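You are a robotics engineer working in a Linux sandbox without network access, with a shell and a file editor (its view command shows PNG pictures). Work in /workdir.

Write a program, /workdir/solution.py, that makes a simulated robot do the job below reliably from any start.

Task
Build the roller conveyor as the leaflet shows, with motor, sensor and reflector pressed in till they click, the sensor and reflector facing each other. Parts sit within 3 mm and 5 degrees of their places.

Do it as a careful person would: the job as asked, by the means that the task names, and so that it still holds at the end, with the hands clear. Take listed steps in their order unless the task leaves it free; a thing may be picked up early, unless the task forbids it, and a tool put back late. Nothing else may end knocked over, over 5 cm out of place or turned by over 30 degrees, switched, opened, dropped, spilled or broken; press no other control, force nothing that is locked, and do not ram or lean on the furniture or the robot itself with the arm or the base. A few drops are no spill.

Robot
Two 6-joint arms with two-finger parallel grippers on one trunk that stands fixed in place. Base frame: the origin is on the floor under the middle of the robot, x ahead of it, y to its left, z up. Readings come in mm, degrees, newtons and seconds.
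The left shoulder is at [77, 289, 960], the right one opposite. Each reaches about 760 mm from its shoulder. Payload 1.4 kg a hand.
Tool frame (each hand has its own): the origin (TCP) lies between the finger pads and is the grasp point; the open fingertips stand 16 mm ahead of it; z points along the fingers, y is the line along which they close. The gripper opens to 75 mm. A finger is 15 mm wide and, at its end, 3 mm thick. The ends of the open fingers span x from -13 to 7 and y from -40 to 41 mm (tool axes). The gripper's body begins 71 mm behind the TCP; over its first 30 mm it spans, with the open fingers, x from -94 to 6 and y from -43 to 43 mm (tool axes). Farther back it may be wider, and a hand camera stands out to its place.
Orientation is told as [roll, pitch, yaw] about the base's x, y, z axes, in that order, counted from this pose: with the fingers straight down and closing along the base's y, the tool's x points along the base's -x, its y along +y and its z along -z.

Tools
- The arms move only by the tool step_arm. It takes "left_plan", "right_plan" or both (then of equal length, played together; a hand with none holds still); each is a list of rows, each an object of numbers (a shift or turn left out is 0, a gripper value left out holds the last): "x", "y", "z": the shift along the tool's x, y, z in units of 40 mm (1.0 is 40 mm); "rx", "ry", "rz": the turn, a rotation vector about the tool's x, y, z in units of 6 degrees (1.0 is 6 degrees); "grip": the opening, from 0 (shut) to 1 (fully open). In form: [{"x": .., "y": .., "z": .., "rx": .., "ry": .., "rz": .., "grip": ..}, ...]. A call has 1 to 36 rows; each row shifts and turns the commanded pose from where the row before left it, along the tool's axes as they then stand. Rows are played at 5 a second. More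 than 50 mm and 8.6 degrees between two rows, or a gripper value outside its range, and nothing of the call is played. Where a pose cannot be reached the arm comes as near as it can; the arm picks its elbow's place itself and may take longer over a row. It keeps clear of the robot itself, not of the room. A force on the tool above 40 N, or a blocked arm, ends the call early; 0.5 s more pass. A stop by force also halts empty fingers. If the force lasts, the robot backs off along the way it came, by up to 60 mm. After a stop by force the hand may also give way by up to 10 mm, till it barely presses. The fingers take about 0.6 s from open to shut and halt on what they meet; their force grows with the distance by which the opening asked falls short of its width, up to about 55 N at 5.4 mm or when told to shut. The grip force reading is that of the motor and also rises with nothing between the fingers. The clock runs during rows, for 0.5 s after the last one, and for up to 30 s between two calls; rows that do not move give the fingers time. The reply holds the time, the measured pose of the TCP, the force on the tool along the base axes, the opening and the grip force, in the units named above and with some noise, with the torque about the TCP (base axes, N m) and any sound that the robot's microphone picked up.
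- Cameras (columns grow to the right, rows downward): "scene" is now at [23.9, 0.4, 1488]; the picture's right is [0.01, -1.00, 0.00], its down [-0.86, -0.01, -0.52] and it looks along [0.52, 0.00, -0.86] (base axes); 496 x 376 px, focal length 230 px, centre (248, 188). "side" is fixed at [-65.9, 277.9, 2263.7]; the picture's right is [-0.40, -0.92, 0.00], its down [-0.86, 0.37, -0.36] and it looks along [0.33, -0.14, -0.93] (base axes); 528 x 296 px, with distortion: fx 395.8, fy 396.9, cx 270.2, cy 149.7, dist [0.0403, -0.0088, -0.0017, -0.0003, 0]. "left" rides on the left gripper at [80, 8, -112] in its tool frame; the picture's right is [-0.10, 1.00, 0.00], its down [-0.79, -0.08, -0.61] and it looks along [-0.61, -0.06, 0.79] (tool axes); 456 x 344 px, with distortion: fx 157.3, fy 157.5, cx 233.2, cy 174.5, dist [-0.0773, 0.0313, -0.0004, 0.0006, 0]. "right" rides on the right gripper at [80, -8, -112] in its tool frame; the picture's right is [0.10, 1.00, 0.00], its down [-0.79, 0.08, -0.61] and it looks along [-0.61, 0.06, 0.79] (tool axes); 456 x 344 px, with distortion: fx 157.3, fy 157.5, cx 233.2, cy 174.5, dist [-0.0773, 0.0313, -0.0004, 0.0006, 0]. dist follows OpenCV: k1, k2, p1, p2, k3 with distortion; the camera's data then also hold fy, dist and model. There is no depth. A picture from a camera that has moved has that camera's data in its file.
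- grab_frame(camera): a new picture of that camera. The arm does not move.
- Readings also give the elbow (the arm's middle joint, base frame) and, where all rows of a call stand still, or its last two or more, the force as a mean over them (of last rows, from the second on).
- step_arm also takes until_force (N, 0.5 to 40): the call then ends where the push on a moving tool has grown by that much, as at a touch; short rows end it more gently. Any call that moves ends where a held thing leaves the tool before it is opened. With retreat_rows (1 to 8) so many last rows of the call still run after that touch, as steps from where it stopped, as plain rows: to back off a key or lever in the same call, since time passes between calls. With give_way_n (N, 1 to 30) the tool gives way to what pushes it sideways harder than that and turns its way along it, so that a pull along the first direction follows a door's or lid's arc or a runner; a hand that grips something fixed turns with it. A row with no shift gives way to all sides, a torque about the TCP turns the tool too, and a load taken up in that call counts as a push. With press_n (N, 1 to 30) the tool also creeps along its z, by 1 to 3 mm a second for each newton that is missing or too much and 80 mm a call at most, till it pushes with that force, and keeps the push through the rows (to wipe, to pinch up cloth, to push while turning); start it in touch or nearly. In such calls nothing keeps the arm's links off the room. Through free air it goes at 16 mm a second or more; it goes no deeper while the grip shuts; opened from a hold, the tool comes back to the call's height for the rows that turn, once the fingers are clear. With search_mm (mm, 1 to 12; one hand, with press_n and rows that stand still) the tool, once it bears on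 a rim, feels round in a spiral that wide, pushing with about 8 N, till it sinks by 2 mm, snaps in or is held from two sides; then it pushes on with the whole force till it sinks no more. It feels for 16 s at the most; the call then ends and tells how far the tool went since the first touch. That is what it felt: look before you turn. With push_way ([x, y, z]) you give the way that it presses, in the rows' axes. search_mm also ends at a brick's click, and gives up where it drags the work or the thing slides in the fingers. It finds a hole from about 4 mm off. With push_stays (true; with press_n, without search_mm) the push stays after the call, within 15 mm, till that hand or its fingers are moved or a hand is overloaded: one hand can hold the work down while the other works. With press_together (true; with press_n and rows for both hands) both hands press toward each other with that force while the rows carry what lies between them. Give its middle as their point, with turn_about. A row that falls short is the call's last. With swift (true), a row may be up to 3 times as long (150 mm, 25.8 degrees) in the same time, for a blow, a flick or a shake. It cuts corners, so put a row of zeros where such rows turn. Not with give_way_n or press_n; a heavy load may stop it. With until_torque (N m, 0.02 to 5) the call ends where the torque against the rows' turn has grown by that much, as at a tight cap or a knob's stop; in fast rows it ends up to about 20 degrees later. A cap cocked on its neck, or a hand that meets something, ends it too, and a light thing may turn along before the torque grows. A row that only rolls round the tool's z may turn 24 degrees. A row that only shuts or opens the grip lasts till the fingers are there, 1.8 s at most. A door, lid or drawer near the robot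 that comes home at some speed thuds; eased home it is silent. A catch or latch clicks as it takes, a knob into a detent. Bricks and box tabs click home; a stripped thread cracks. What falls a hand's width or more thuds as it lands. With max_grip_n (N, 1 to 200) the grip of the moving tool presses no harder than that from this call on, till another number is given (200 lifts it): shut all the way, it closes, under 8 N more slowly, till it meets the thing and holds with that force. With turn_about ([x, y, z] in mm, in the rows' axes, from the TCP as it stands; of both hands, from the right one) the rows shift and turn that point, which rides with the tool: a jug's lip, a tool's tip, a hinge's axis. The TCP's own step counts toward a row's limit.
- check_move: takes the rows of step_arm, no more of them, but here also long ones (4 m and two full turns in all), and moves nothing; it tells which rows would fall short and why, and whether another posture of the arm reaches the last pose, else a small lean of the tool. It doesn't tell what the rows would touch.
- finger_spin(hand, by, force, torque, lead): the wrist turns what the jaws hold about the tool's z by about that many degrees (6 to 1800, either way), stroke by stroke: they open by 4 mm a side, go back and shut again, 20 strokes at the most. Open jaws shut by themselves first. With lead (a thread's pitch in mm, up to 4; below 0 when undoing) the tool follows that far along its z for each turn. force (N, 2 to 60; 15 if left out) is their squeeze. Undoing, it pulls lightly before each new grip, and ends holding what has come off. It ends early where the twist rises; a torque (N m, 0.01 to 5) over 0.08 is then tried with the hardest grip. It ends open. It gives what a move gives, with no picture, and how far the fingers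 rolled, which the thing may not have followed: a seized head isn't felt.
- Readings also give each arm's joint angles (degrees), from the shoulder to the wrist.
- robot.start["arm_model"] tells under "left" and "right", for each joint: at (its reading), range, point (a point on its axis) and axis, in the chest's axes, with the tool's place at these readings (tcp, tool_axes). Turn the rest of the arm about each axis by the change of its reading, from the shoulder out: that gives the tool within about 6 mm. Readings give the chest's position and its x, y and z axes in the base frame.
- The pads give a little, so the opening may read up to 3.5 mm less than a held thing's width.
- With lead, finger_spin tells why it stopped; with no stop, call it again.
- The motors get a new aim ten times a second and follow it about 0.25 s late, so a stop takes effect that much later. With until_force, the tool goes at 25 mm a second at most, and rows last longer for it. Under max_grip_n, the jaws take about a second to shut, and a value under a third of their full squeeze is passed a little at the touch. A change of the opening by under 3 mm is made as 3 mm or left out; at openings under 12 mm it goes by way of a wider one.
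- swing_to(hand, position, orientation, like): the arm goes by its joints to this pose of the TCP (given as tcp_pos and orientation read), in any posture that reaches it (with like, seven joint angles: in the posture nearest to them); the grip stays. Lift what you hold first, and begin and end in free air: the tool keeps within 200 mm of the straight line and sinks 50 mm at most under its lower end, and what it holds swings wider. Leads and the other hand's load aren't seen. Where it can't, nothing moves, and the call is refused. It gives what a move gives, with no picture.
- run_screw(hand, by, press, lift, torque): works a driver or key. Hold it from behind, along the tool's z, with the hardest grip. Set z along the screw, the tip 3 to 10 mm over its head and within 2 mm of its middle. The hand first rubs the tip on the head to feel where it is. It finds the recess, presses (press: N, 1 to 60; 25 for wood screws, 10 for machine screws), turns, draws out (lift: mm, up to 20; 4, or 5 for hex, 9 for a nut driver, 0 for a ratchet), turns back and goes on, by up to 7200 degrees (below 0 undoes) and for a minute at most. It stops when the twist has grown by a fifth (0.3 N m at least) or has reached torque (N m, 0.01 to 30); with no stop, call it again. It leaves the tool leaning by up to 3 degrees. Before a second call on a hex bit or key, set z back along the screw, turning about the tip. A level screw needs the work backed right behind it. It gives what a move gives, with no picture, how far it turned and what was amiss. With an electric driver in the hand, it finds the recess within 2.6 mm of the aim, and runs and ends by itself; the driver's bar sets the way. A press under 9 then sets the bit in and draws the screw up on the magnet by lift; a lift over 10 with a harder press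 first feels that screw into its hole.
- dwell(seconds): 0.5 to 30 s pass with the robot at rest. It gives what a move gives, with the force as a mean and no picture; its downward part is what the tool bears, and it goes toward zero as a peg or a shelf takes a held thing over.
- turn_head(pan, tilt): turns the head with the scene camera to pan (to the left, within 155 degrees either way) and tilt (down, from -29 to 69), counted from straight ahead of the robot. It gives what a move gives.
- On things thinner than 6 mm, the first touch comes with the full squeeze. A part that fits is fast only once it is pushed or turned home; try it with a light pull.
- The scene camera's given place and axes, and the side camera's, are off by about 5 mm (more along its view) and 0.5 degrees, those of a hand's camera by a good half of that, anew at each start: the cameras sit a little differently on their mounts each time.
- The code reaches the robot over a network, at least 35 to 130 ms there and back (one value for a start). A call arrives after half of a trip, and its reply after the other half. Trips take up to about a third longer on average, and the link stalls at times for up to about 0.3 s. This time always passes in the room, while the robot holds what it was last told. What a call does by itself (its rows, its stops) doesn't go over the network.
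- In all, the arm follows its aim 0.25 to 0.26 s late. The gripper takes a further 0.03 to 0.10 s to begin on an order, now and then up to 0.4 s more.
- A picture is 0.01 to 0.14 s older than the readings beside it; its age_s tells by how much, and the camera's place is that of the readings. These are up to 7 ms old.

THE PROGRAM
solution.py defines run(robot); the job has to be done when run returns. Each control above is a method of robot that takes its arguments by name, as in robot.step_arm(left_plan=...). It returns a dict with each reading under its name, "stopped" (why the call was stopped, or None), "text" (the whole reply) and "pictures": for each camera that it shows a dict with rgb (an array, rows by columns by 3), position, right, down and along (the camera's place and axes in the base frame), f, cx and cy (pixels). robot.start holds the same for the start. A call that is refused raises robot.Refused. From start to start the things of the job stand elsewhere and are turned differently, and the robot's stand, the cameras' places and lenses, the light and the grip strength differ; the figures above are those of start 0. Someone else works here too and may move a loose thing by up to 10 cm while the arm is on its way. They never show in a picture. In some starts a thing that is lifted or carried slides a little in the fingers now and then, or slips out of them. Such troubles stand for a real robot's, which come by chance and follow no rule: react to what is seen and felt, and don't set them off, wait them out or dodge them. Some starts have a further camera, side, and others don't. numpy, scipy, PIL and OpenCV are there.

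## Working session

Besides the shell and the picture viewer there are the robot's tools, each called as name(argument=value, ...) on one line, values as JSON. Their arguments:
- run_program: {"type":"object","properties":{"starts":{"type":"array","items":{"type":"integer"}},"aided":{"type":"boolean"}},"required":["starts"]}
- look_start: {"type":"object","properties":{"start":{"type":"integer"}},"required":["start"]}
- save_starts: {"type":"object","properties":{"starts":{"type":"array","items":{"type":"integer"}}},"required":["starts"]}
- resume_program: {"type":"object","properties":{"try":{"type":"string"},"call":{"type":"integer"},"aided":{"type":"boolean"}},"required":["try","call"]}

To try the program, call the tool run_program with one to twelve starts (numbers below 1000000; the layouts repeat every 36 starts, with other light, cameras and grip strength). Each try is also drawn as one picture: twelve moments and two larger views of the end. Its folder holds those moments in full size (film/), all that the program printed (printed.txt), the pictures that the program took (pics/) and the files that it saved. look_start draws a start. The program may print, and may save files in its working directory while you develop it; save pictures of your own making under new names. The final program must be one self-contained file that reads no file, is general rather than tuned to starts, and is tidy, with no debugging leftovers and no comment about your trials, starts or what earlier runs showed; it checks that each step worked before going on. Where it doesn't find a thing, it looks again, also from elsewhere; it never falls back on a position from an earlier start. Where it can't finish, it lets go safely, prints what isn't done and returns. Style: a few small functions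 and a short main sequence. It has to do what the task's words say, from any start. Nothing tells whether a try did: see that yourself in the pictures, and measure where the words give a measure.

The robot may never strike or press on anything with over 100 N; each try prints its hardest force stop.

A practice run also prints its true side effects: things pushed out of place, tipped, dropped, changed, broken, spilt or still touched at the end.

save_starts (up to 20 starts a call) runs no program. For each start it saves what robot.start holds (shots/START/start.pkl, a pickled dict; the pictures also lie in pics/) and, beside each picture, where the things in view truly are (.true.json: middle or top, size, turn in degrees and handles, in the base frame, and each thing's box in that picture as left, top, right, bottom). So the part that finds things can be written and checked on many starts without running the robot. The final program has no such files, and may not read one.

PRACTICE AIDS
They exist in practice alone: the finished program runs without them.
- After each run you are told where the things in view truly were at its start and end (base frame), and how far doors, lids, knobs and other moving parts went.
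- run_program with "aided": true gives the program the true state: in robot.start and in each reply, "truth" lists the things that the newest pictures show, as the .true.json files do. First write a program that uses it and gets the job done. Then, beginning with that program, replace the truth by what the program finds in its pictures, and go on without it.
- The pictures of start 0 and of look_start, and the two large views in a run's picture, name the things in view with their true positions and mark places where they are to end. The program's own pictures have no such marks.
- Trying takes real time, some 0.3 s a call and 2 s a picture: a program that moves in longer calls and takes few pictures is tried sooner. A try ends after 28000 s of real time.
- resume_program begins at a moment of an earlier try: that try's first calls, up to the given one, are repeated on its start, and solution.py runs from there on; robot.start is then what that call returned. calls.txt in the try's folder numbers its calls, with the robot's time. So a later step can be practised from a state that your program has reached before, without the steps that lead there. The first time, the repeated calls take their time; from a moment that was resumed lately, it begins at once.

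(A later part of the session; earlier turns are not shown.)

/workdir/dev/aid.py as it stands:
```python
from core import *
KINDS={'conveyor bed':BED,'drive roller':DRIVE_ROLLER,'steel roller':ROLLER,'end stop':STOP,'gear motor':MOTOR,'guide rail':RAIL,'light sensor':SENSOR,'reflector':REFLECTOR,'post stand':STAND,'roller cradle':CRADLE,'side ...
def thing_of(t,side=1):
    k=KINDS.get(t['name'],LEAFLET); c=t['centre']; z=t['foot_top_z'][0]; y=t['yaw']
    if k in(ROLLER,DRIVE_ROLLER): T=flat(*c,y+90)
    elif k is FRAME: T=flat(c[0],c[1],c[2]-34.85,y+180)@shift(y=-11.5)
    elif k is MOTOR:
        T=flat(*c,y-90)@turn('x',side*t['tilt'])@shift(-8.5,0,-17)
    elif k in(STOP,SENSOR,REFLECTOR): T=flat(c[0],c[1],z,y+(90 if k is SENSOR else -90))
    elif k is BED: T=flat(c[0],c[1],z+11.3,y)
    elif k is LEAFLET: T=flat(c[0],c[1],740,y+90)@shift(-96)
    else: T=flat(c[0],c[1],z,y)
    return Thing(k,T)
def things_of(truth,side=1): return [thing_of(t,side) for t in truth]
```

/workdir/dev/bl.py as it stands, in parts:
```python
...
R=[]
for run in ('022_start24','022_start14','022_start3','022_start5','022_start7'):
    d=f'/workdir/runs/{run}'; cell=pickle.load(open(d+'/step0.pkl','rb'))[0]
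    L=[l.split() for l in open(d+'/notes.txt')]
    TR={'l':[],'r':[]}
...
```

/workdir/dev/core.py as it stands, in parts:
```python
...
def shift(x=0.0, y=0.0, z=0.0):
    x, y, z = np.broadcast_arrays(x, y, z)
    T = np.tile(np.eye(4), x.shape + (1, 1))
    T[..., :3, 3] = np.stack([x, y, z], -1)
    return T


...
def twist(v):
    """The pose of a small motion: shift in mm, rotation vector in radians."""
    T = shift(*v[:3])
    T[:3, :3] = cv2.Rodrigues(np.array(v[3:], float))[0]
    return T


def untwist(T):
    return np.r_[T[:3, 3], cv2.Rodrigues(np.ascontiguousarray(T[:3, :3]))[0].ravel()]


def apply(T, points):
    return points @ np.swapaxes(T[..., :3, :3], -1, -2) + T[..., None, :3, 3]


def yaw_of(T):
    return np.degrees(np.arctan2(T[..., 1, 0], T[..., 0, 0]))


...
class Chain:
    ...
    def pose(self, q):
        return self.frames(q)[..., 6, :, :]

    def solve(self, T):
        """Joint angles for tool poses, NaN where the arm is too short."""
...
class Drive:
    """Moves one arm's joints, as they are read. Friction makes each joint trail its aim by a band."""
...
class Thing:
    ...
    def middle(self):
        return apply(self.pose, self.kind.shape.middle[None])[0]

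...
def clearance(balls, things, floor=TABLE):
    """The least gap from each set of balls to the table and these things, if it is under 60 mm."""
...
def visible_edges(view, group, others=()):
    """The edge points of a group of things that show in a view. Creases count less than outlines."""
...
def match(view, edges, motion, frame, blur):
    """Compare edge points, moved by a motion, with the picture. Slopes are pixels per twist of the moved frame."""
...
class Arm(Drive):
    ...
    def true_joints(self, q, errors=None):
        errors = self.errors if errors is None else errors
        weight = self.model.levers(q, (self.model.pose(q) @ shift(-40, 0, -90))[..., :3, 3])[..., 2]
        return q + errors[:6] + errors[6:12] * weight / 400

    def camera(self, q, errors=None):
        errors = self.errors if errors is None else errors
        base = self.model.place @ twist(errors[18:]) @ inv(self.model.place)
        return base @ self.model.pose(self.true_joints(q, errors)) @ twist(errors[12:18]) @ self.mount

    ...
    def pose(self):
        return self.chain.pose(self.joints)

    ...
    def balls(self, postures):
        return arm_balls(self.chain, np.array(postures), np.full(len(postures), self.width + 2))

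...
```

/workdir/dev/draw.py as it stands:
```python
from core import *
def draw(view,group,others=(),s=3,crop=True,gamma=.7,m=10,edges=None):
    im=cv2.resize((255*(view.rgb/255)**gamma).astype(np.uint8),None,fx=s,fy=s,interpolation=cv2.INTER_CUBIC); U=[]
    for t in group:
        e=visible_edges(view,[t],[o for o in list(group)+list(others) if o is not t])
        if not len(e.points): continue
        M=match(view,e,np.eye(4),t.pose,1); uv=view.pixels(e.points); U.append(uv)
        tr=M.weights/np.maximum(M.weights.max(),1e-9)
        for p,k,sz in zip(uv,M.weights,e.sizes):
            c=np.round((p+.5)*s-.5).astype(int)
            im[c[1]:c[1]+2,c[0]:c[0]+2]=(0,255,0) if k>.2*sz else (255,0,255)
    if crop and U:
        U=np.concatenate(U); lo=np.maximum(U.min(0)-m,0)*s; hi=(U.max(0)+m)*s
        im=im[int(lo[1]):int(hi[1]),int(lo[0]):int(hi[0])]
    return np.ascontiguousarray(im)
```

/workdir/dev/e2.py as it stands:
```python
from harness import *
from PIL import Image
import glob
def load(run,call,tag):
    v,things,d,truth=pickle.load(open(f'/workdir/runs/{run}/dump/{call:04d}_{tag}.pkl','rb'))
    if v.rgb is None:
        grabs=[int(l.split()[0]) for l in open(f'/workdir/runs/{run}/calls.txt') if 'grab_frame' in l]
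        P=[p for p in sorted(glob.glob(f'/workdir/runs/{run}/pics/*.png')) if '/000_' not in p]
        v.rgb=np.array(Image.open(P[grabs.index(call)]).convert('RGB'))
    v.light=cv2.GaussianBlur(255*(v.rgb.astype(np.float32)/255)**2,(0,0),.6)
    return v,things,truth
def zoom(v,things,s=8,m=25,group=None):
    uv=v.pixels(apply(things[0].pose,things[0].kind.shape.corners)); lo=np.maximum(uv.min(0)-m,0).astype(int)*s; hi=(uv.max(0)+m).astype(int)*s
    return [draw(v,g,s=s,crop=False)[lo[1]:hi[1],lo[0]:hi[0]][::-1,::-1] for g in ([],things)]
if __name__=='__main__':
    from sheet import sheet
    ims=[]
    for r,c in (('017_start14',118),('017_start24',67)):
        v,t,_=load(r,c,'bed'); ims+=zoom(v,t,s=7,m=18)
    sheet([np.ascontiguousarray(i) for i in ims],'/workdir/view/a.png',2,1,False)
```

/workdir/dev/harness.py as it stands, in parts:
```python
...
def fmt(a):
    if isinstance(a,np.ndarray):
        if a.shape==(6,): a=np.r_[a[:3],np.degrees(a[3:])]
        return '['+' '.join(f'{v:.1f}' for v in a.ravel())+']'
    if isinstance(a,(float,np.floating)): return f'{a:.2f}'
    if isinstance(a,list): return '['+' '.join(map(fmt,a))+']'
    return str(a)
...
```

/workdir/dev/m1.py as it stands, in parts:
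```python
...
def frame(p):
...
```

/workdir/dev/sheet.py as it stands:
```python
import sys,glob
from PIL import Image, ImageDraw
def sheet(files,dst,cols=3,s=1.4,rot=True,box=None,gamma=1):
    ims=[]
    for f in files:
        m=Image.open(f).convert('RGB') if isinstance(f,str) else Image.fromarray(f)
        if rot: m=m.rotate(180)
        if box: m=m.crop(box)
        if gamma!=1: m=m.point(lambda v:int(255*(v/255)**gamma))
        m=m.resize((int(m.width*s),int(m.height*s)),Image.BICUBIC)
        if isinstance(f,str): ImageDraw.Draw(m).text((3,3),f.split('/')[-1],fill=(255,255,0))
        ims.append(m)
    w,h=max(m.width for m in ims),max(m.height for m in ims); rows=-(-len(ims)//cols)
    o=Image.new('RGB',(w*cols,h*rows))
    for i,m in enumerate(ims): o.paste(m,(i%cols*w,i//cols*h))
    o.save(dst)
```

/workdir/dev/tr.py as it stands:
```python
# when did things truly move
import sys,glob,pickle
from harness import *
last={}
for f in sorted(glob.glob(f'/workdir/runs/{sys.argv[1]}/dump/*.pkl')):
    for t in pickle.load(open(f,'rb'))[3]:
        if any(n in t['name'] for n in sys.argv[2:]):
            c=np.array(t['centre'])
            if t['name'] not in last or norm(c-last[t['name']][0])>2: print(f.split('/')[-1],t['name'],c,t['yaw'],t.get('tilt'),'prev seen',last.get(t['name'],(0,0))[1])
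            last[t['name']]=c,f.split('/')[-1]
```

View /workdir/view/a.png

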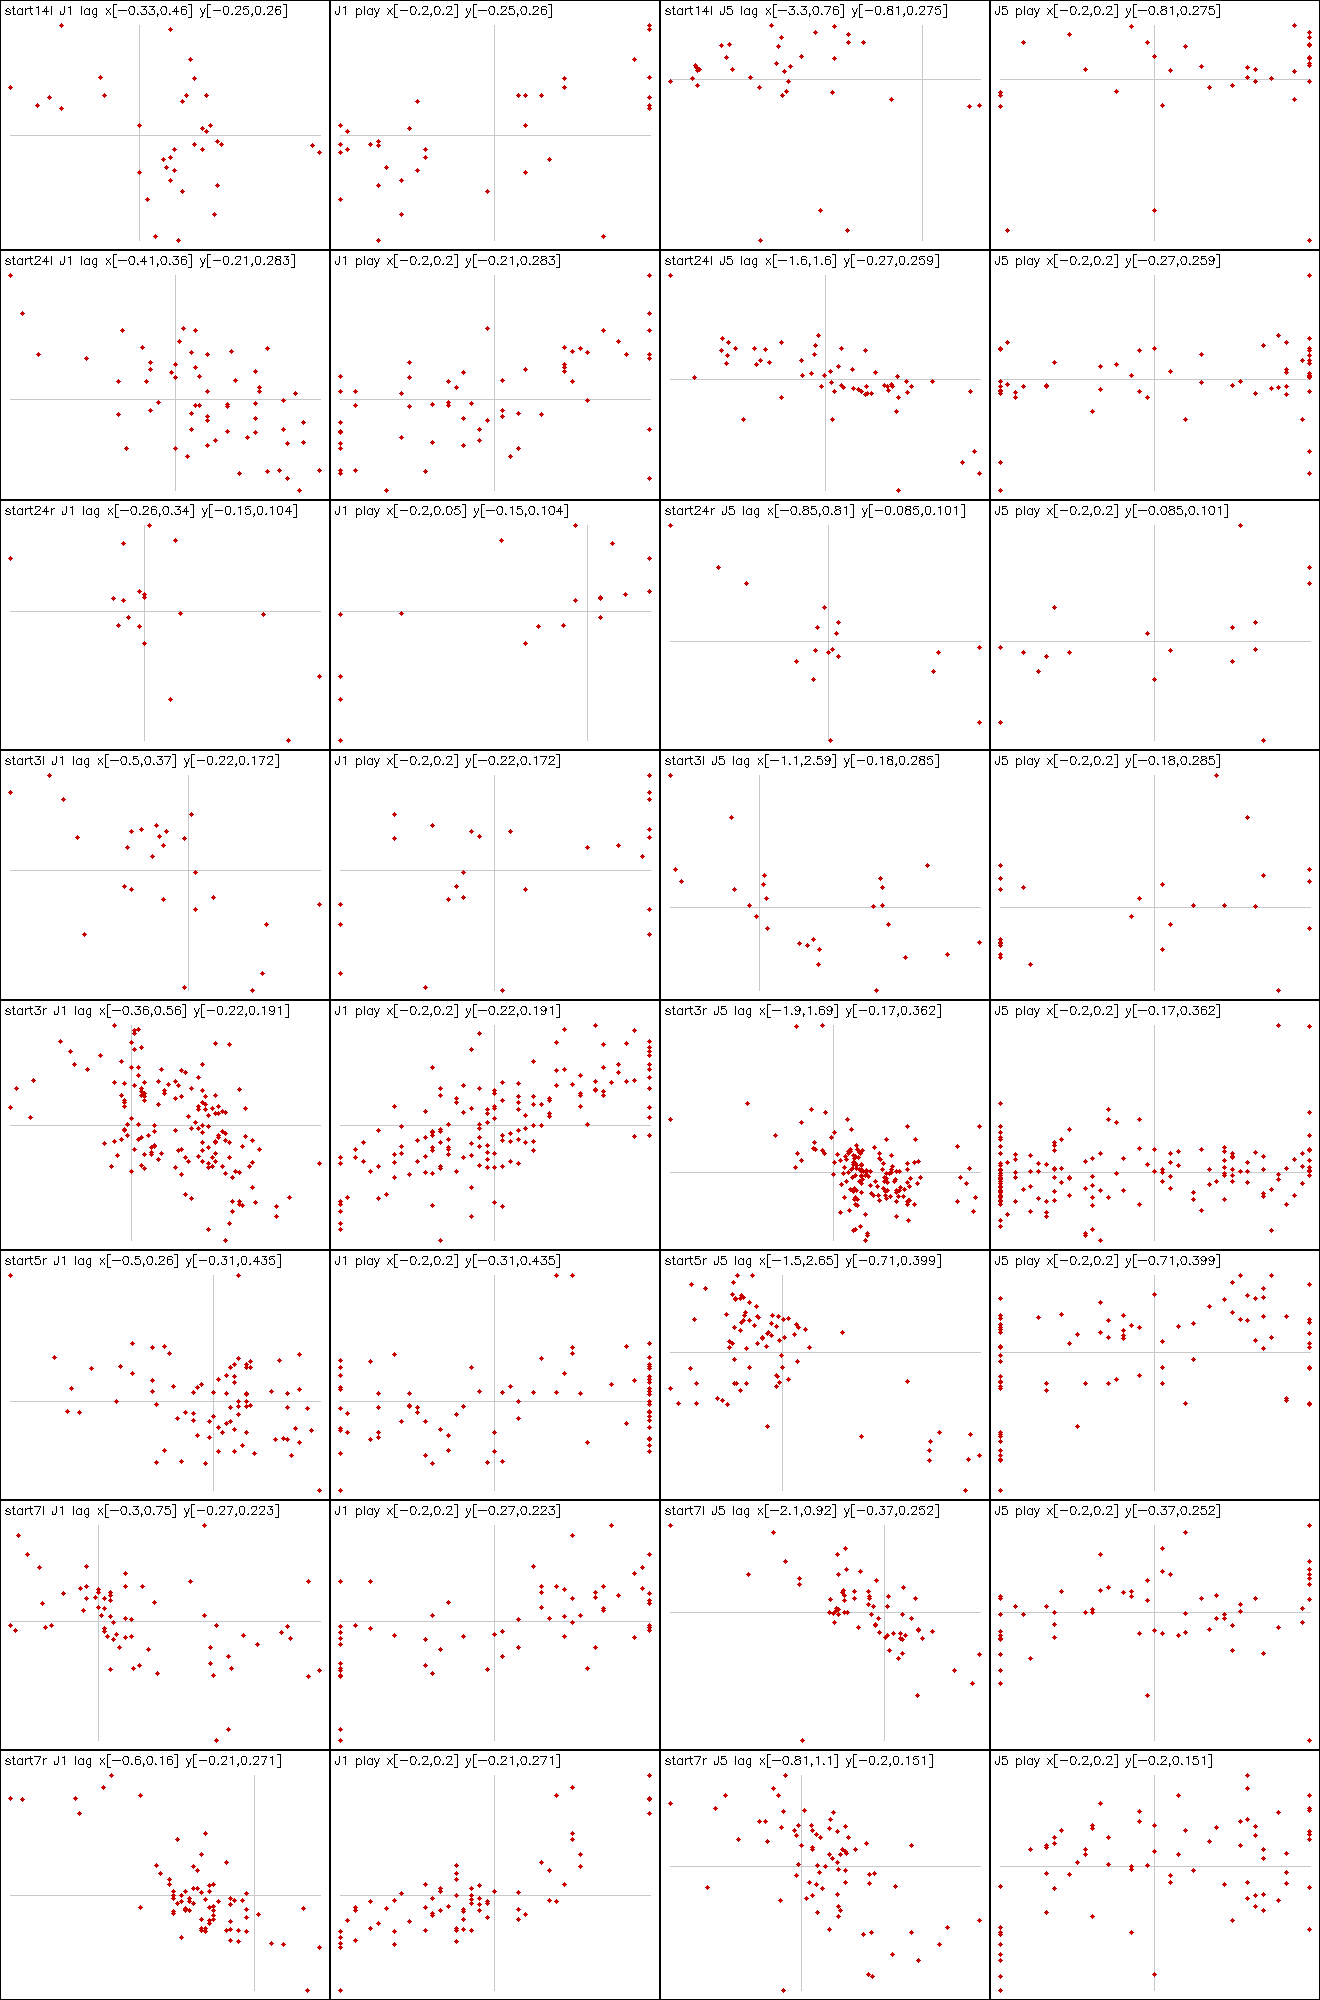

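```bash
cd /workdir
grep -h " check " runs/022_*/notes.txt | cut -c1-140; cd dev; cat > tv.py <<'E'
from harness import *
from e2 import load
import glob
def fit2(views,group,frame,leeway,blurs,others,along,across=.3,rot=1):
    prior, state = np.diag(1 / (np.array(leeway) * np.repeat([1, np.pi / 180], 3)) ** 2), np.eye(4)
    edges=[visible_edges(view, group, others) for view in views]
    for blur in blurs:
        H,g=prior.copy(),-prior@untwist(state)
        for v,e in zip(views,edges):
            m=match(v,e,frame@state@inv(frame),frame,blur); pull=m.slopes.T*m.weights/blur**2
            s=(inv(frame)@v.pose)[:3,3]; S=np.diag([across**2]*3+[np.radians(rot)**2]*3); S[:3,:3]+=np.outer(s,s)*along**2
            A=inv(np.eye(6)+pull@m.slopes@S); H+=A@pull@m.slopes; g+=A@pull@m.offsets
        state=state@twist(np.linalg.solve(H,g))
    return frame@state@inv(frame)
D=[]
for run in ('022_start24','022_start14','022_start3','022_start5','022_start7'):
    d=f'/workdir/runs/{run}'; first=False
    for l in open(d+'/notes.txt'):
        p=l.split()
        if p[2]=='watch': first=True
        if p[2]=='bed' and first:
            first=False; n=int(p[0])
            try: a,things,truth=load(run,n,'bed'); b=load(run,n,'side')[0]
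            except Exception as e: continue
            part=things[0]; T=things_of(truth); bed=next(t for t in things if t.kind is BED)
            tp=min((t for t in T if t.kind is part.kind),key=lambda t:norm(t.middle-part.middle)); tb=next(t for t in T if t.kind is BED)
            D.append((run,n,[a,b],part,things[1:],apply(bed.pose@inv(tb.pose),tp.middle[None])[0]))
rng=np.random.default_rng(0); P=[twist(rng.normal(size=6)*[1.2,1.2,1.2,.01,.01,.01]) for _ in D]
E={}
for key in ((0,0,0),(.02,.3,1),(.04,.3,1),(.02,.3,0)):
    E[key]=[]
    for (run,n,views,part,others,t),pp in zip(D,P):
        th=Thing(part.kind,shift(*part.middle)@pp@shift(*-part.middle)@part.pose)
        M=fit2(views,[th],shift(*th.middle),(3,3,3,2,2,2),COARSE[1:]+FINE[-1:],others,*key)
        E[key].append(apply(M,th.middle[None])[0]-t)
    e=np.array(E[key]); print(key,e.mean(0).round(2),np.sqrt((e**2).mean(0)).round(2),np.median(np.abs(e),0).round(2))
for i,d in enumerate(D): print(d[0][4:],d[1],d[3].kind.name[:7],*[fmt(E[k][i]) for k in list(E)[:3]])
E
python tv.py
```

```text
125 279s check True 0.68 128.37 [-0.1 0.7 0.1 -0.2 0.2 -0.2] true [-80.3 7.2 16.8] err [-0.4 1.3 0.3]
381 594s check True 0.76 373.37 [0.4 0.2 -0.5 -0.2 -0.0 -0.2] true [0.0 57.0 34.6] err [0.4 0.7 -0.2]
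85 174s check True 0.70 122.90 [0.5 0.4 0.1 0.1 -0.0 -0.5] true [-79.7 7.6 16.8] err [-0.6 1.5 0.4]
290 438s check True 0.69 416.97 [0.7 0.4 -0.2 -0.3 -0.0 0.2] true [-0.0 57.1 34.6] err [0.7 0.9 0.1]
363 543s check True 0.72 465.08 [0.2 -0.5 0.9 0.1 0.2 0.2] true [0.0 -57.1 34.6] err [-0.3 0.1 1.3]
404 608s check True 0.68 103.53 [-0.2 0.5 -0.3 -0.1 0.5 -0.5] true [-79.2 -0.5 44.7] err [-0.7 0.4 0.1]
445 675s check True 0.42 104.22 [-0.3 0.2 -1.0 0.1 -0.7 0.1] true [-39.2 -1.3 44.7] err [-0.4 1.2 -0.5]
656 924s check True 0.40 85.83 [-0.8 -0.7 -1.5 0.0 0.0 0.2] true [-0.1 -1.0 44.7] err [-0.6 1.8 -0.7]
810 1107s check True 0.57 76.77 [0.9 -0.5 -1.7 -0.0 0.2 0.4] true [40.0 -0.8 44.7] err [-0.3 1.7 -1.3]
853 1178s check False 0.73 94.36 [0.9 -0.5 -4.5 0.1 0.6 0.3] true [79.2 0.5 44.7] err [-1.3 1.0 -3.6]
152 294s check True 0.62 119.68 [-0.7 0.9 1.4 0.1 0.2 0.2] true [-79.9 7.4 16.8] err [-1.1 0.5 1.6]
232 403s check True 0.69 392.06 [-0.5 -0.3 -0.5 0.8 -0.5 0.1] true [-0.0 57.0 34.6] err [-0.8 -0.3 -0.1]
319 530s check True 0.66 386.71 [0.4 0.9 0.7 0.9 0.2 -0.1] true [-0.0 -58.0 34.6] err [-0.5 0.1 1.1]
839 1137s check True 0.69 98.15 [0.1 0.1 1.5 0.1 -0.1 1.4] true [-80.0 0.4 44.7] err [1.1 -0.5 1.9]
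886 1210s check True 0.56 102.86 [0.0 -0.4 -2.5 0.0 -0.1 -0.4] true [-40.0 -0.3 44.7] err [1.2 0.2 -1.8]
922 1273s check True 0.62 89.20 [0.0 1.5 -0.7 0.1 -0.7 0.4] true [0.0 0.0 44.7] err [-1.7 -0.1 0.3]
967 1350s check False 0.63 109.80 [-0.0 0.4 -3.7 0.2 1.0 1.0] true [40.0 -0.7 44.7] err [-2.2 0.6 -2.5]
126 275s check True 0.71 111.04 [-0.9 -0.1 -1.7 0.1 -0.6 -0.3] true [-79.3 8.2 16.8] err [-0.5 -0.8 -1.3]
161 339s check True 0.76 440.44 [0.6 -0.1 0.4 -0.4 -0.4 0.1] true [-0.0 58.0 34.6] err [0.3 -0.4 0.6]
518 795s check True 0.63 540.32 [-0.7 0.7 2.2 0.2 -0.4 0.0] true [0.0 -58.0 34.6] err [0.9 -0.0 2.5]
569 876s check True 0.50 83.35 [-0.6 -0.3 0.1 0.0 -0.1 0.3] true [-80.1 1.2 44.7] err [0.3 0.3 0.5]
609 943s check True 0.54 69.08 [0.5 0.7 -0.3 -0.1 -0.3 0.5] true [-40.1 1.6 44.7] err [-0.2 -0.7 -0.0]
1042 1456s check True 0.54 83.58 [-0.2 0.1 -1.2 -0.0 0.1 0.1] true [1.1 -2.0 44.7] err [-0.4 1.4 -0.6]
1405 1906s check True 0.57 70.15 [0.2 -0.3 0.6 0.1 0.3 -0.9] true [41.0 0.4 44.7] err [-0.5 -0.3 1.1]
1472 2042s check True 0.69 71.23 [0.6 0.3 -0.2 0.0 -0.5 0.4] true [80.0 1.8 44.7] err [0.1 -0.5 0.2]
1505 2102s check True 0.78 236.02 [-0.1 -0.2 -0.6 0.7 -0.5 0.1] true [0.4 47.0 65.7] err [-0.0 -0.1 0.5]
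1550 2174s check True 0.85 206.07 [0.5 -1.0 1.0 0.1 -0.3 0.1] true [0.6 -46.0 65.7] err [0.2 -0.2 2.1]
(0, 0, 0) [0.02 0.43 0.86] [0.67 1.18 1.33] [0.45 0.76 1.11]
(0.02, 0.3, 1) [-0.16  0.37  0.95] [0.64 0.92 1.28] [0.44 0.6  1.09]
(0.04, 0.3, 1) [-0.17  0.36  0.97] [0.64 0.91 1.3 ] [0.5  0.58 1.16]
(0.02, 0.3, 0) [-0.12  0.33  0.98] [0.64 0.96 1.27] [0.44 0.62 1.1 ]
start24 62 motor [0.4 0.6 0.6] [0.2 0.5 0.8] [0.2 0.4 0.8]
start24 102 side fr [1.2 -1.0 0.3] [0.9 -0.2 0.1] [0.9 -0.2 0.1]
start24 261 side fr [0.2 -1.0 0.4] [-0.1 -0.5 0.2] [-0.1 -0.5 0.1]
start24 317 side fr [0.1 0.6 0.6] [-0.0 0.7 0.4] [-0.0 0.8 0.5]
start24 381 drive r [1.2 -0.7 1.3] [1.2 -0.7 1.2] [1.2 -0.6 1.2]
start24 422 steel r [0.8 -0.5 0.9] [0.5 -0.5 0.8] [0.5 -0.5 0.8]
start24 463 steel r [0.2 -0.2 1.3] [-0.2 -0.3 1.5] [-0.3 -0.3 1.5]
start24 674 steel r [-0.4 0.4 1.4] [-0.6 0.4 1.3] [-0.7 0.4 1.3]
start24 832 steel r [0.7 0.7 0.5] [0.2 0.5 0.4] [0.2 0.5 0.4]
start14 105 motor [1.0 0.8 0.3] [1.0 0.6 0.5] [1.0 0.5 0.6]
start14 144 side fr [1.3 -0.5 0.5] [1.3 -0.3 0.6] [1.3 -0.3 0.6]
start14 299 side fr [1.9 -0.9 -0.0] [1.6 -0.8 0.1] [1.6 -0.8 0.1]
start14 403 side fr [-1.1 -1.5 -1.4] [-0.7 1.3 -2.0] [0.1 1.6 -2.1]
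start3 87 motor [0.3 1.3 0.7] [0.2 1.2 1.1] [0.2 1.1 1.2]
start3 171 side fr [-1.3 1.1 0.1] [-1.3 0.5 -0.5] [-1.3 0.3 -0.6]
start3 253 side fr [-0.8 1.3 -0.5] [-0.6 1.3 -0.2] [-0.6 1.3 -0.2]
start3 335 drive r [0.1 0.7 2.0] [-0.2 1.0 1.7] [-0.4 1.1 1.8]
start3 499 drive r [0.1 -0.4 1.7] [-0.0 -0.2 1.6] [-0.0 -0.2 1.6]
start3 660 drive r [0.1 0.0 1.4] [-0.1 0.2 1.3] [-0.1 0.2 1.3]
start3 818 drive r [-0.5 -0.3 1.8] [-0.6 -0.2 1.8] [-0.6 -0.2 1.7]
start3 856 steel r [-0.8 -1.2 0.8] [-0.9 -1.2 0.7] [-0.9 -1.2 0.7]
start3 902 steel r [-0.7 0.7 1.1] [-0.5 0.8 1.0] [-0.5 0.8 1.0]
start3 940 steel r [-0.6 -0.6 0.4] [-0.3 -0.5 0.4] [-0.3 -0.5 0.4]
start3 987 steel r [-1.4 1.8 0.7] [-1.4 1.7 0.9] [-1.4 1.7 1.0]
start3 1172 steel r [0.4 1.0 0.9] [0.3 1.5 1.2] [0.3 1.6 1.3]
start3 1315 steel r [-0.2 1.7 1.6] [-0.4 1.8 1.4] [-0.5 1.8 1.4]
start3 1463 steel r [-0.2 0.9 0.6] [-0.4 0.9 0.6] [-0.5 0.9 0.6]
start3 1608 steel r [-0.3 2.2 1.5] [-0.8 1.9 0.7] [-0.7 1.7 1.2]
start3 1763 steel r [-0.0 1.4 1.6] [-0.4 0.9 1.2] [-0.4 0.9 1.2]
start5 96 motor [-0.2 1.6 1.6] [-0.2 1.3 1.9] [-0.2 1.3 1.9]
start5 260 motor [-0.2 2.8 -0.9] [-0.7 0.3 1.1] [-0.9 0.3 1.0]
start5 424 motor [0.2 2.5 -2.4] [-0.3 1.1 -0.8] [-0.4 0.7 -0.3]
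start5 608 motor [-0.3 1.1 1.8] [-0.3 0.9 2.0] [-0.4 0.9 2.0]
start5 783 motor [-0.4 2.8 -1.1] [-0.5 1.0 1.1] [-0.5 0.9 1.3]
start5 939 motor [-0.2 0.9 -0.6] [-0.2 -0.3 0.8] [-0.2 -0.3 0.7]
start7 88 motor [0.2 -1.4 -0.3] [0.2 -1.4 -0.3] [0.1 -1.4 -0.3]
start7 145 side fr [-0.5 -0.7 1.0] [-0.6 -0.7 0.9] [-0.5 -0.7 0.9]
start7 206 side fr [0.5 -0.2 2.6] [0.1 -0.6 2.4] [0.0 -0.6 2.4]
start7 342 side fr [1.0 -0.4 2.6] [-0.4 -0.7 2.4] [-0.5 -0.7 2.3]
start7 499 side fr [0.6 -1.1 2.3] [-0.9 -0.5 2.1] [-1.0 -0.6 2.1]
start7 535 drive r [0.5 -0.8 2.3] [0.4 0.4 2.4] [0.4 0.5 2.4]
start7 587 steel r [-0.7 -0.1 1.6] [-0.7 0.0 1.7] [-0.7 0.1 1.6]
start7 626 steel r [0.5 2.6 -0.0] [0.6 2.6 -0.1] [0.6 2.6 -0.1]
start7 773 steel r [-0.6 0.9 1.3] [-0.5 0.8 1.4] [-0.5 0.9 1.3]
start7 905 steel r [-0.3 1.0 1.1] [-0.3 0.8 1.2] [-0.3 1.0 1.1]
start7 1065 steel r [0.2 -0.1 1.6] [0.1 -0.2 1.5] [0.1 -0.2 1.5]
start7 1209 steel r [-0.7 0.1 1.4] [-0.6 0.0 1.3] [-0.6 0.0 1.3]
start7 1377 steel r [-0.3 0.3 0.7] [-0.3 0.2 0.7] [-0.3 0.1 0.7]
start7 1452 steel r [0.4 0.6 0.5] [0.5 0.6 0.4] [0.5 0.5 0.4]
start7 1492 guide r [-0.5 0.6 1.2] [-0.8 0.6 1.2] [-0.8 0.6 1.2]
start7 1523 guide r [0.2 0.4 2.5] [-0.4 0.3 2.5] [-0.6 0.3 2.5]
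```

```bash
cd /workdir/dev; sed -n '/^1405 /,/^1452 /p' ../runs/022_start7/notes.txt | cut -c1-130; awk '$1>=1405 && $1<=1446' ../runs/022_start7/trace.txt | cut -c1-150; python tr.py 022_start7 "end stop" reflector "light sensor" | tail; ls ../runs/022_start7/film | head -20
```

```text
1405 1906s view 0.71 522.12 [-1.8 0.4 2.2 0.7 -0.1 0.3]
1405 1906s view 0.69 655.06 [1.1 0.4 -1.7 -0.1 -0.1 0.1]
1405 1906s check True 0.57 70.15 [0.2 -0.3 0.6 0.1 0.3 -0.9] true [41.0 0.4 44.7] err [-0.5 -0.3 1.1]
1405 1906s STEP 7 steel roller
1408 1922s refresh steel roller 1.00 0.76 4.38 off [8.7 5.6 0.2]
1408 1922s twins [0.76] [0] [0.76]
1408 1922s take steel roller 16.02 1 41 56.00
1410 1933s refresh steel roller 1.00 0.61 3.92 off [10.4 2.7 -0.3]
1410 1933s twins [0.63] [0] [1.39]
1412 1938s nudge [2.2 0.3 0.8] [0.1 -0.1 0.0] [0.00 -0.00 0.00 -0.61 0.00 0.38]
1413 1939s nudge [-3.9 -2.4 -3.4] [0.0 0.3 -0.1] [0.00 0.66 -0.00 0.52 -0.50 -0.41]
1414 1940s nudge [-0.9 -2.6 -1.6] [0.1 0.1 -0.1] [-0.84 0.00 0.00 0.00 2.19 1.44]
1415 1940s close 30 0.66 75.77 [-0.8 -1.7 0.5 -0.1 -0.0 0.5]
1415 1940s close 30 0.53 156.67 [-0.5 -1.5 0.3 0.0 -0.0 0.9]
1417 1944s nudge [-2.0 -3.4 -1.3] [-0.2 0.0 -0.2] [-0.53 -0.00 0.00 0.68 0.96 0.00]
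1418 1945s nudge [-1.6 0.9 -1.7] [-0.2 -0.0 -0.0] [0.32 0.40 0.00 0.00 -0.76 0.00]
1419 1946s nudge [0.3 -2.3 0.0] [-0.0 -0.2 -0.1] [-0.23 0.00 0.00 0.00 0.00 0.00]
1420 1946s close 0 0.71 69.30 [-1.1 -0.0 0.9 0.0 0.0 -0.4]
1420 1946s close 0 0.57 225.28 [-0.5 -0.0 0.6 0.0 -0.0 -0.2]
1420 1946s twins [0.88] [0] [2.27]
1421 1948s nudge [-2.2 1.5 -0.2] [-0.1 -0.2 -0.1] [0.33 0.00 -0.00 0.65 -0.62 -0.82]
1422 1949s nudge [-0.7 -2.2 -0.3] [-0.1 -0.1 -0.1] [-0.16 0.00 0.00 0.00 0.00 1.07]
1423 1950s gripped 20.50 22 [-0.5 1.9 -0.4 0.4 -0.9 -0.9]
1425 1952s load 0.68 45.18 [1.0 0.6 0.9 -0.0 -0.3 0.1] 20.50
1425 1952s detour inf 6.96
1428 1967s load 0.66 44.78 [0.0 -0.6 0.1 0.1 -0.3 0.1] 20.50
1430 1971s nudge [-2.7 -0.8 -2.0] [-0.1 0.3 0.6] [0.00 0.74 -0.00 0.00 0.63 0.49]
1431 1973s down 2 [-1.4 -0.3 0.4 -0.1 0.2 0.2]
1432 1974s down 6 [-1.0 -3.2 2.2 -0.6 0.5 -0.2]
1439 1996s refresh steel roller 1.00 0.63 4.57 off [-0.5 7.8 0.8]
1439 1996s twins [0.83] [0] [3.09]
1439 1996s take steel roller 0.48 0 16 42.00
1441 2000s refresh steel roller 1.00 0.76 4.42 off [0.5 8.6 -0.9]
1441 2000s twins [0.75] [0] [3.84]
1443 2002s close 30 0.77 77.13 [-0.2 -1.1 0.5 -0.2 -0.0 0.5]
1443 2002s close 30 0.72 144.48 [-0.1 -0.9 -0.2 -0.1 -0.0 0.4]
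1445 2004s close 0 0.73 85.98 [-0.1 -0.1 1.2 -0.2 -0.0 0.4]
1445 2004s close 0 0.72 232.58 [-0.0 0.0 1.0 -0.3 -0.0 0.3]
1445 2004s twins [0.73] [0] [4.57]
1446 2005s gripped 20.80 22 [-1.3 1.0 1.5 -0.1 0.3 0.4]
1448 2007s load 0.78 49.60 [-0.1 -0.5 0.1 -0.0 -0.9 -0.2] 20.80
1449 2014s watch 7.37 405.50 102.27
1452 2022s view 0.71 837.94 [-0.2 0.6 0.1 0.0 -0.5 0.2]
1406 l 35 q 58.91 13.85 -0.85 -11.83 2.26 1.79 lag 0.31 -0.14 0.25 -0.63 -0.58 -0.52 bias 0.30 0.65 0.46 -0.78 -0.40 -0.41 F [3.6, 3.8, 1.4] w 74.9
1407 r 33 q 7.48 62.38 -43.49 -53.00 -0.59 -2.05 lag -0.03 0.59 -1.20 0.42 -0.91 -0.36 bias -0.10 0.22 -2.01 1.17 0.16 0.36 F [6.1, 1.4, 0.6] w 74.9
1409 r 35 q 12.88 67.21 -56.12 -38.62 -36.63 -67.96 lag -0.20 2.64 -2.47 0.34 -0.01 0.41 bias 0.05 0.22 -1.97 1.17 -0.10 0.27 F [-0.6, -0.4, 1.0] w 55
1411 r 11 q 12.57 69.16 -45.04 -52.60 -36.63 -66.35 lag -0.35 2.06 -1.42 0.27 0.11 0.79 bias 0.05 0.82 -1.97 1.17 -0.10 0.27 F [3.0, 1.1, 1.3] w 55.7
1412 r 3 q 12.70 68.90 -46.00 -52.80 -36.60 -66.10 lag -0.12 1.06 -1.07 0.02 -0.13 0.91 bias 0.01 0.80 -2.03 1.06 -0.10 0.28 F [-3.0, -0.9, 0.2] w 55.
1413 r 3 q 12.78 69.20 -45.99 -52.32 -36.65 -66.31 lag -0.08 2.45 -2.05 1.55 -1.13 -0.38 bias 0.01 0.80 -2.03 0.89 -0.10 0.33 F [-4.3, -1.3, 0.7] w 55
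1414 r 5 q 12.03 69.36 -46.63 -51.77 -35.00 -64.91 lag -0.38 0.78 -1.38 0.36 0.81 0.79 bias 0.01 0.94 -2.03 0.91 -0.32 0.25 F [3.5, 2.1, 0.3] w 55.7
1416 r 7 q 12.38 70.92 -42.46 -58.39 -35.35 -65.03 lag 0.13 1.96 -0.11 -0.43 -1.11 -0.26 bias -0.03 0.94 -2.03 0.91 -0.00 0.27 F [0.9, -0.7, 2.7] w 55
1417 r 5 q 11.93 70.72 -42.34 -58.14 -35.14 -65.01 lag -0.46 1.02 -1.21 1.50 1.04 0.24 bias -0.08 0.83 -1.09 0.44 -0.29 0.26 F [-0.6, 0.6, -0.3] w 55.
1418 r 3 q 12.39 71.23 -42.67 -57.79 -35.57 -64.98 lag 0.05 2.02 -0.76 0.28 -0.69 0.23 bias -0.12 0.83 -1.09 0.63 0.23 0.26 F [-5.5, -1.1, 2.4] w 55.7
1419 r 2 q 12.00 71.20 -42.80 -57.80 -35.50 -65.00 lag -0.31 0.81 -0.97 0.63 0.02 0.27 bias -0.17 0.78 -1.09 0.63 0.09 0.26 F [0.2, 0.4, 1.3] w 55.7
1421 r 3 q 12.37 71.13 -42.70 -57.76 -35.63 -65.20 lag 0.08 1.06 -1.60 1.94 -0.81 -0.69 bias -0.10 0.78 -1.09 0.63 0.09 0.26 F [3.8, 0.0, 1.0] w 55.7
1422 r 3 q 12.05 71.20 -42.81 -57.68 -35.60 -64.43 lag -0.29 0.71 -0.99 1.00 -0.07 0.81 bias -0.15 0.78 -1.09 1.08 -0.04 0.01 F [0.0, -1.0, 0.3] w 55.
1423 r 2 q 12.04 71.08 -42.54 -57.97 -35.66 -64.00 lag -0.28 0.83 -1.25 1.29 -0.01 0.38 bias -0.08 0.78 -1.09 1.08 -0.04 0.13 F [-3.5, 0.4, 0.0] w 20.
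1424 r 7 q 12.10 69.00 -45.70 -50.00 -35.60 -64.10 lag -0.15 -1.96 -2.03 0.64 -0.10 0.23 bias -0.08 0.78 -1.09 1.08 -0.04 0.13 F [-1.4, -0.2, -3.8] w 
1426 r 36 q 48.01 -1.52 30.41 -65.06 22.78 28.02 lag -0.05 -0.98 0.62 -1.79 1.85 2.07 bias -0.08 -0.14 -1.19 0.65 -0.04 0.13 F [3.6, 3.3, 0.6] w 20.5
1427 r 17 q 49.08 15.49 48.88 -100.53 24.91 31.36 lag -0.10 1.39 0.30 -1.58 0.01 0.02 bias -0.08 -0.14 -1.19 0.65 -0.04 0.13 F [0.5, 0.0, 1.3] w 20.5
1429 r 9 q 48.91 21.51 50.74 -109.37 24.85 31.36 lag -0.49 1.38 0.05 -1.35 1.10 0.98 bias -0.21 -0.14 -0.68 -0.71 -0.04 0.13 F [0.1, -0.2, 1.4] w 20.5
1430 r 3 q 48.98 21.83 50.70 -109.29 25.19 31.67 lag -0.27 1.46 -0.62 -0.80 1.15 0.96 bias -0.20 0.09 -0.67 -0.72 0.29 0.28 F [-1.2, -1.0, 2.2] w 20.5
1431 r 5 q 48.86 23.68 50.90 -111.27 25.28 31.71 lag -0.42 1.49 0.13 -1.54 1.10 0.31 bias -0.20 0.26 -0.67 -0.72 0.40 0.35 F [0.3, -0.3, 1.9] w 20.5
1432 r 5 q 49.19 24.35 50.98 -112.65 25.34 31.69 lag -0.15 1.77 0.15 -1.21 1.04 0.37 bias -0.20 0.26 -0.67 -0.72 0.40 0.35 F [1.5, 0.1, 3.0] w 20.5
1433 r 2 q 49.14 24.21 50.98 -112.54 25.29 31.72 lag -0.15 0.40 -0.67 -0.82 0.46 0.33 bias -0.20 0.26 -0.67 -0.72 0.40 0.35 F [-0.4, -1.4, -0.5] w 20.
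1434 r 2 q 49.14 24.24 50.91 -112.47 25.35 31.80 lag -0.15 0.37 -0.60 -0.90 0.40 0.24 bias -0.20 0.26 -0.67 -0.72 0.40 0.35 F [-0.6, -1.2, -0.6] w 30.
1435 r 11 q 48.93 13.31 48.32 -99.78 25.30 31.78 lag -0.32 -0.64 -1.16 0.50 0.45 0.37 bias -0.20 0.26 -0.67 -0.72 0.40 0.35 F [-1.5, -0.3, -3.7] w 30.
1436 r 36 q -64.31 14.68 -1.44 -15.47 -0.38 3.11 lag 0.08 -0.05 -1.07 0.33 -0.79 -1.04 bias -0.13 0.28 -0.58 -0.37 0.40 0.35 F [-0.5, 2.0, -1.6] w 30.
1437 r 1 q -64.32 14.70 -1.46 -15.46 -0.38 3.12 lag 0.09 -0.07 -1.05 0.33 -0.79 -1.05 bias -0.13 0.28 -0.58 -0.37 0.40 0.35 F [-0.3, 2.6, -2.1] w 30.7
1438 l 35 q -57.42 39.15 -3.86 -40.98 0.20 2.01 lag -0.21 0.54 -0.26 -0.99 -0.43 0.11 bias 0.19 0.65 0.46 -0.78 -0.24 -0.25 F [-3.4, 5.2, 0.9] w 74.9
1440 l 13 q -58.44 38.87 -0.54 -36.21 0.70 -28.44 lag -0.26 -1.82 1.37 0.04 0.27 -0.89 bias 0.15 0.18 0.46 -0.62 -0.08 -0.31 F [1.8, -4.0, -0.8] w 41.
1442 l 7 q -58.76 41.81 3.19 -43.50 0.22 -31.63 lag -0.20 0.78 1.18 -0.79 -0.51 -0.79 bias 0.10 -0.12 0.54 -0.60 -0.18 -0.34 F [1.0, -0.5, 1.8] w 41.9
1444 l 7 q -58.81 45.25 4.39 -48.23 0.38 -31.18 lag -0.26 0.91 1.25 -0.95 -0.06 0.26 bias 0.10 -0.26 0.52 -0.43 -0.08 -0.32 F [1.1, 0.0, 4.3] w 41.9
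1446 l 2 q -58.86 45.24 4.40 -48.48 0.59 -31.13 lag -0.21 0.91 1.24 -0.70 -0.26 0.21 bias 0.10 -0.28 0.53 -0.39 -0.08 -0.29 F [1.4, -0.9, 4.9] w 20.8
0056_close.pkl end stop [ 544. -228.  770.] -104.0 0 prev seen 0
0056_close.pkl light sensor [575. -79. 800.] -112.0 0 prev seen 0
0056_close.pkl reflector [ 550. -139.  800.] -112.0 0 prev seen 0
1425_load.pkl end stop [ 540. -242.  770.] -105.0 27 prev seen 1420_close.pkl
1425_load.pkl reflector [ 521. -182.  776.] -67.0 78 prev seen 1420_close.pkl
1428_load.pkl end stop [ 540. -258.  747.] 87.0 91 prev seen 1425_load.pkl
1428_load.pkl reflector [ 505. -188.  754.] -54.0 99 prev seen 1425_load.pkl
00_0s.png
01_102s.png
02_173s.png
03_347s.png
04_541s.png
05_923s.png
06_1148s.png
07_1567s.png
08_1933s.png
09_2510s.png
10_2738s.png
11_3042s.png
```

```bash
cd /workdir/dev; cat > k1.py <<'E'
from harness import *
from e2 import load
from sheet import sheet
d='/workdir/runs/022_start7'; cell=pickle.load(open(d+'/step7.pkl','rb'))[0]; arm=cell.arms[1]
v,th,truth=load('022_start7',1420,'close'); T=things_of(truth)
for t in cell.things:
    if t.kind in(STOP,REFLECTOR,SENSOR): print(t.kind.name,t.middle,yaw_of(t.pose))
for q in ([12.88,67.21,-56.12,-38.62,-36.63,-67.96],[12.03,69.36,-46.63,-51.77,-35,-64.91],[12.04,71.08,-42.54,-57.97,-35.66,-64],[12.07,70,-44,-54,-35.6,-64],[12.1,69,-45.7,-50,-35.6,-64.1]):
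    j=arm.true_joints(np.array(q)); B=arm.balls([j])[0]
    print(arm.chain.pose(j)[:3,3].round(),'cam',arm.camera(np.array(q))[:3,3].round())
    for t in T:
        if t.kind in(STOP,REFLECTOR,SENSOR):
            c=clearance(B[:,None],[t],0); print('   ',t.kind.name,c.min().round(1),c.argmin(),apply(inv(arm.chain.pose(j)),B[c.argmin(),:3][None]).round())
ims=[v.rgb[::-1,::-1],load('022_start7',1425,'load')[0].rgb[::-1,::-1]]
sheet([np.ascontiguousarray(i) for i in ims],'/workdir/view/a.png',2,2,False)
E
python k1.py
```

```text
end stop [ 550.03619956 -224.5106778   768.58041241] -13.556545939659024
sensor [582.57150957 -73.31355525 799.91393192] -30.49760755759598
reflector [ 558.60950231 -136.60112968  799.77771473] 134.60408590061397
[ 670. -227.  854.] cam [ 592. -122.  882.]
    end stop 60.0 0 [[ -81. -181. -313.]]
    sensor 14.0 47 [[  80.    0. -112.]]
    reflector 22.1 47 [[  80.    0. -112.]]
[ 676. -231.  794.] cam [ 594. -130.  823.]
    end stop 31.5 39 [[ -4. -32. -68.]]
    sensor 5.5 47 [[  80.    0. -112.]]
    reflector 10.3 47 [[  80.    0. -112.]]
[ 674. -234.  762.] cam [ 592. -132.  790.]
    end stop 9.2 39 [[ -4. -32. -68.]]
    sensor 14.7 47 [[  80.    0. -112.]]
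    reflector 9.9 47 [[  80.    0. -112.]]
[ 670. -234.  776.] cam [ 588. -133.  805.]
    end stop 15.3 39 [[ -4. -32. -68.]]
    sensor 10.3 47 [[  80.    0. -112.]]
    reflector 6.0 47 [[  80.    0. -112.]]
[ 665. -235.  790.] cam [ 584. -133.  820.]
    end stop 26.2 109 [[ -6. -28. -48.]]
    sensor 6.9 47 [[  80.    0. -112.]]
    reflector 0.5 47 [[  80.    0. -112.]]
```

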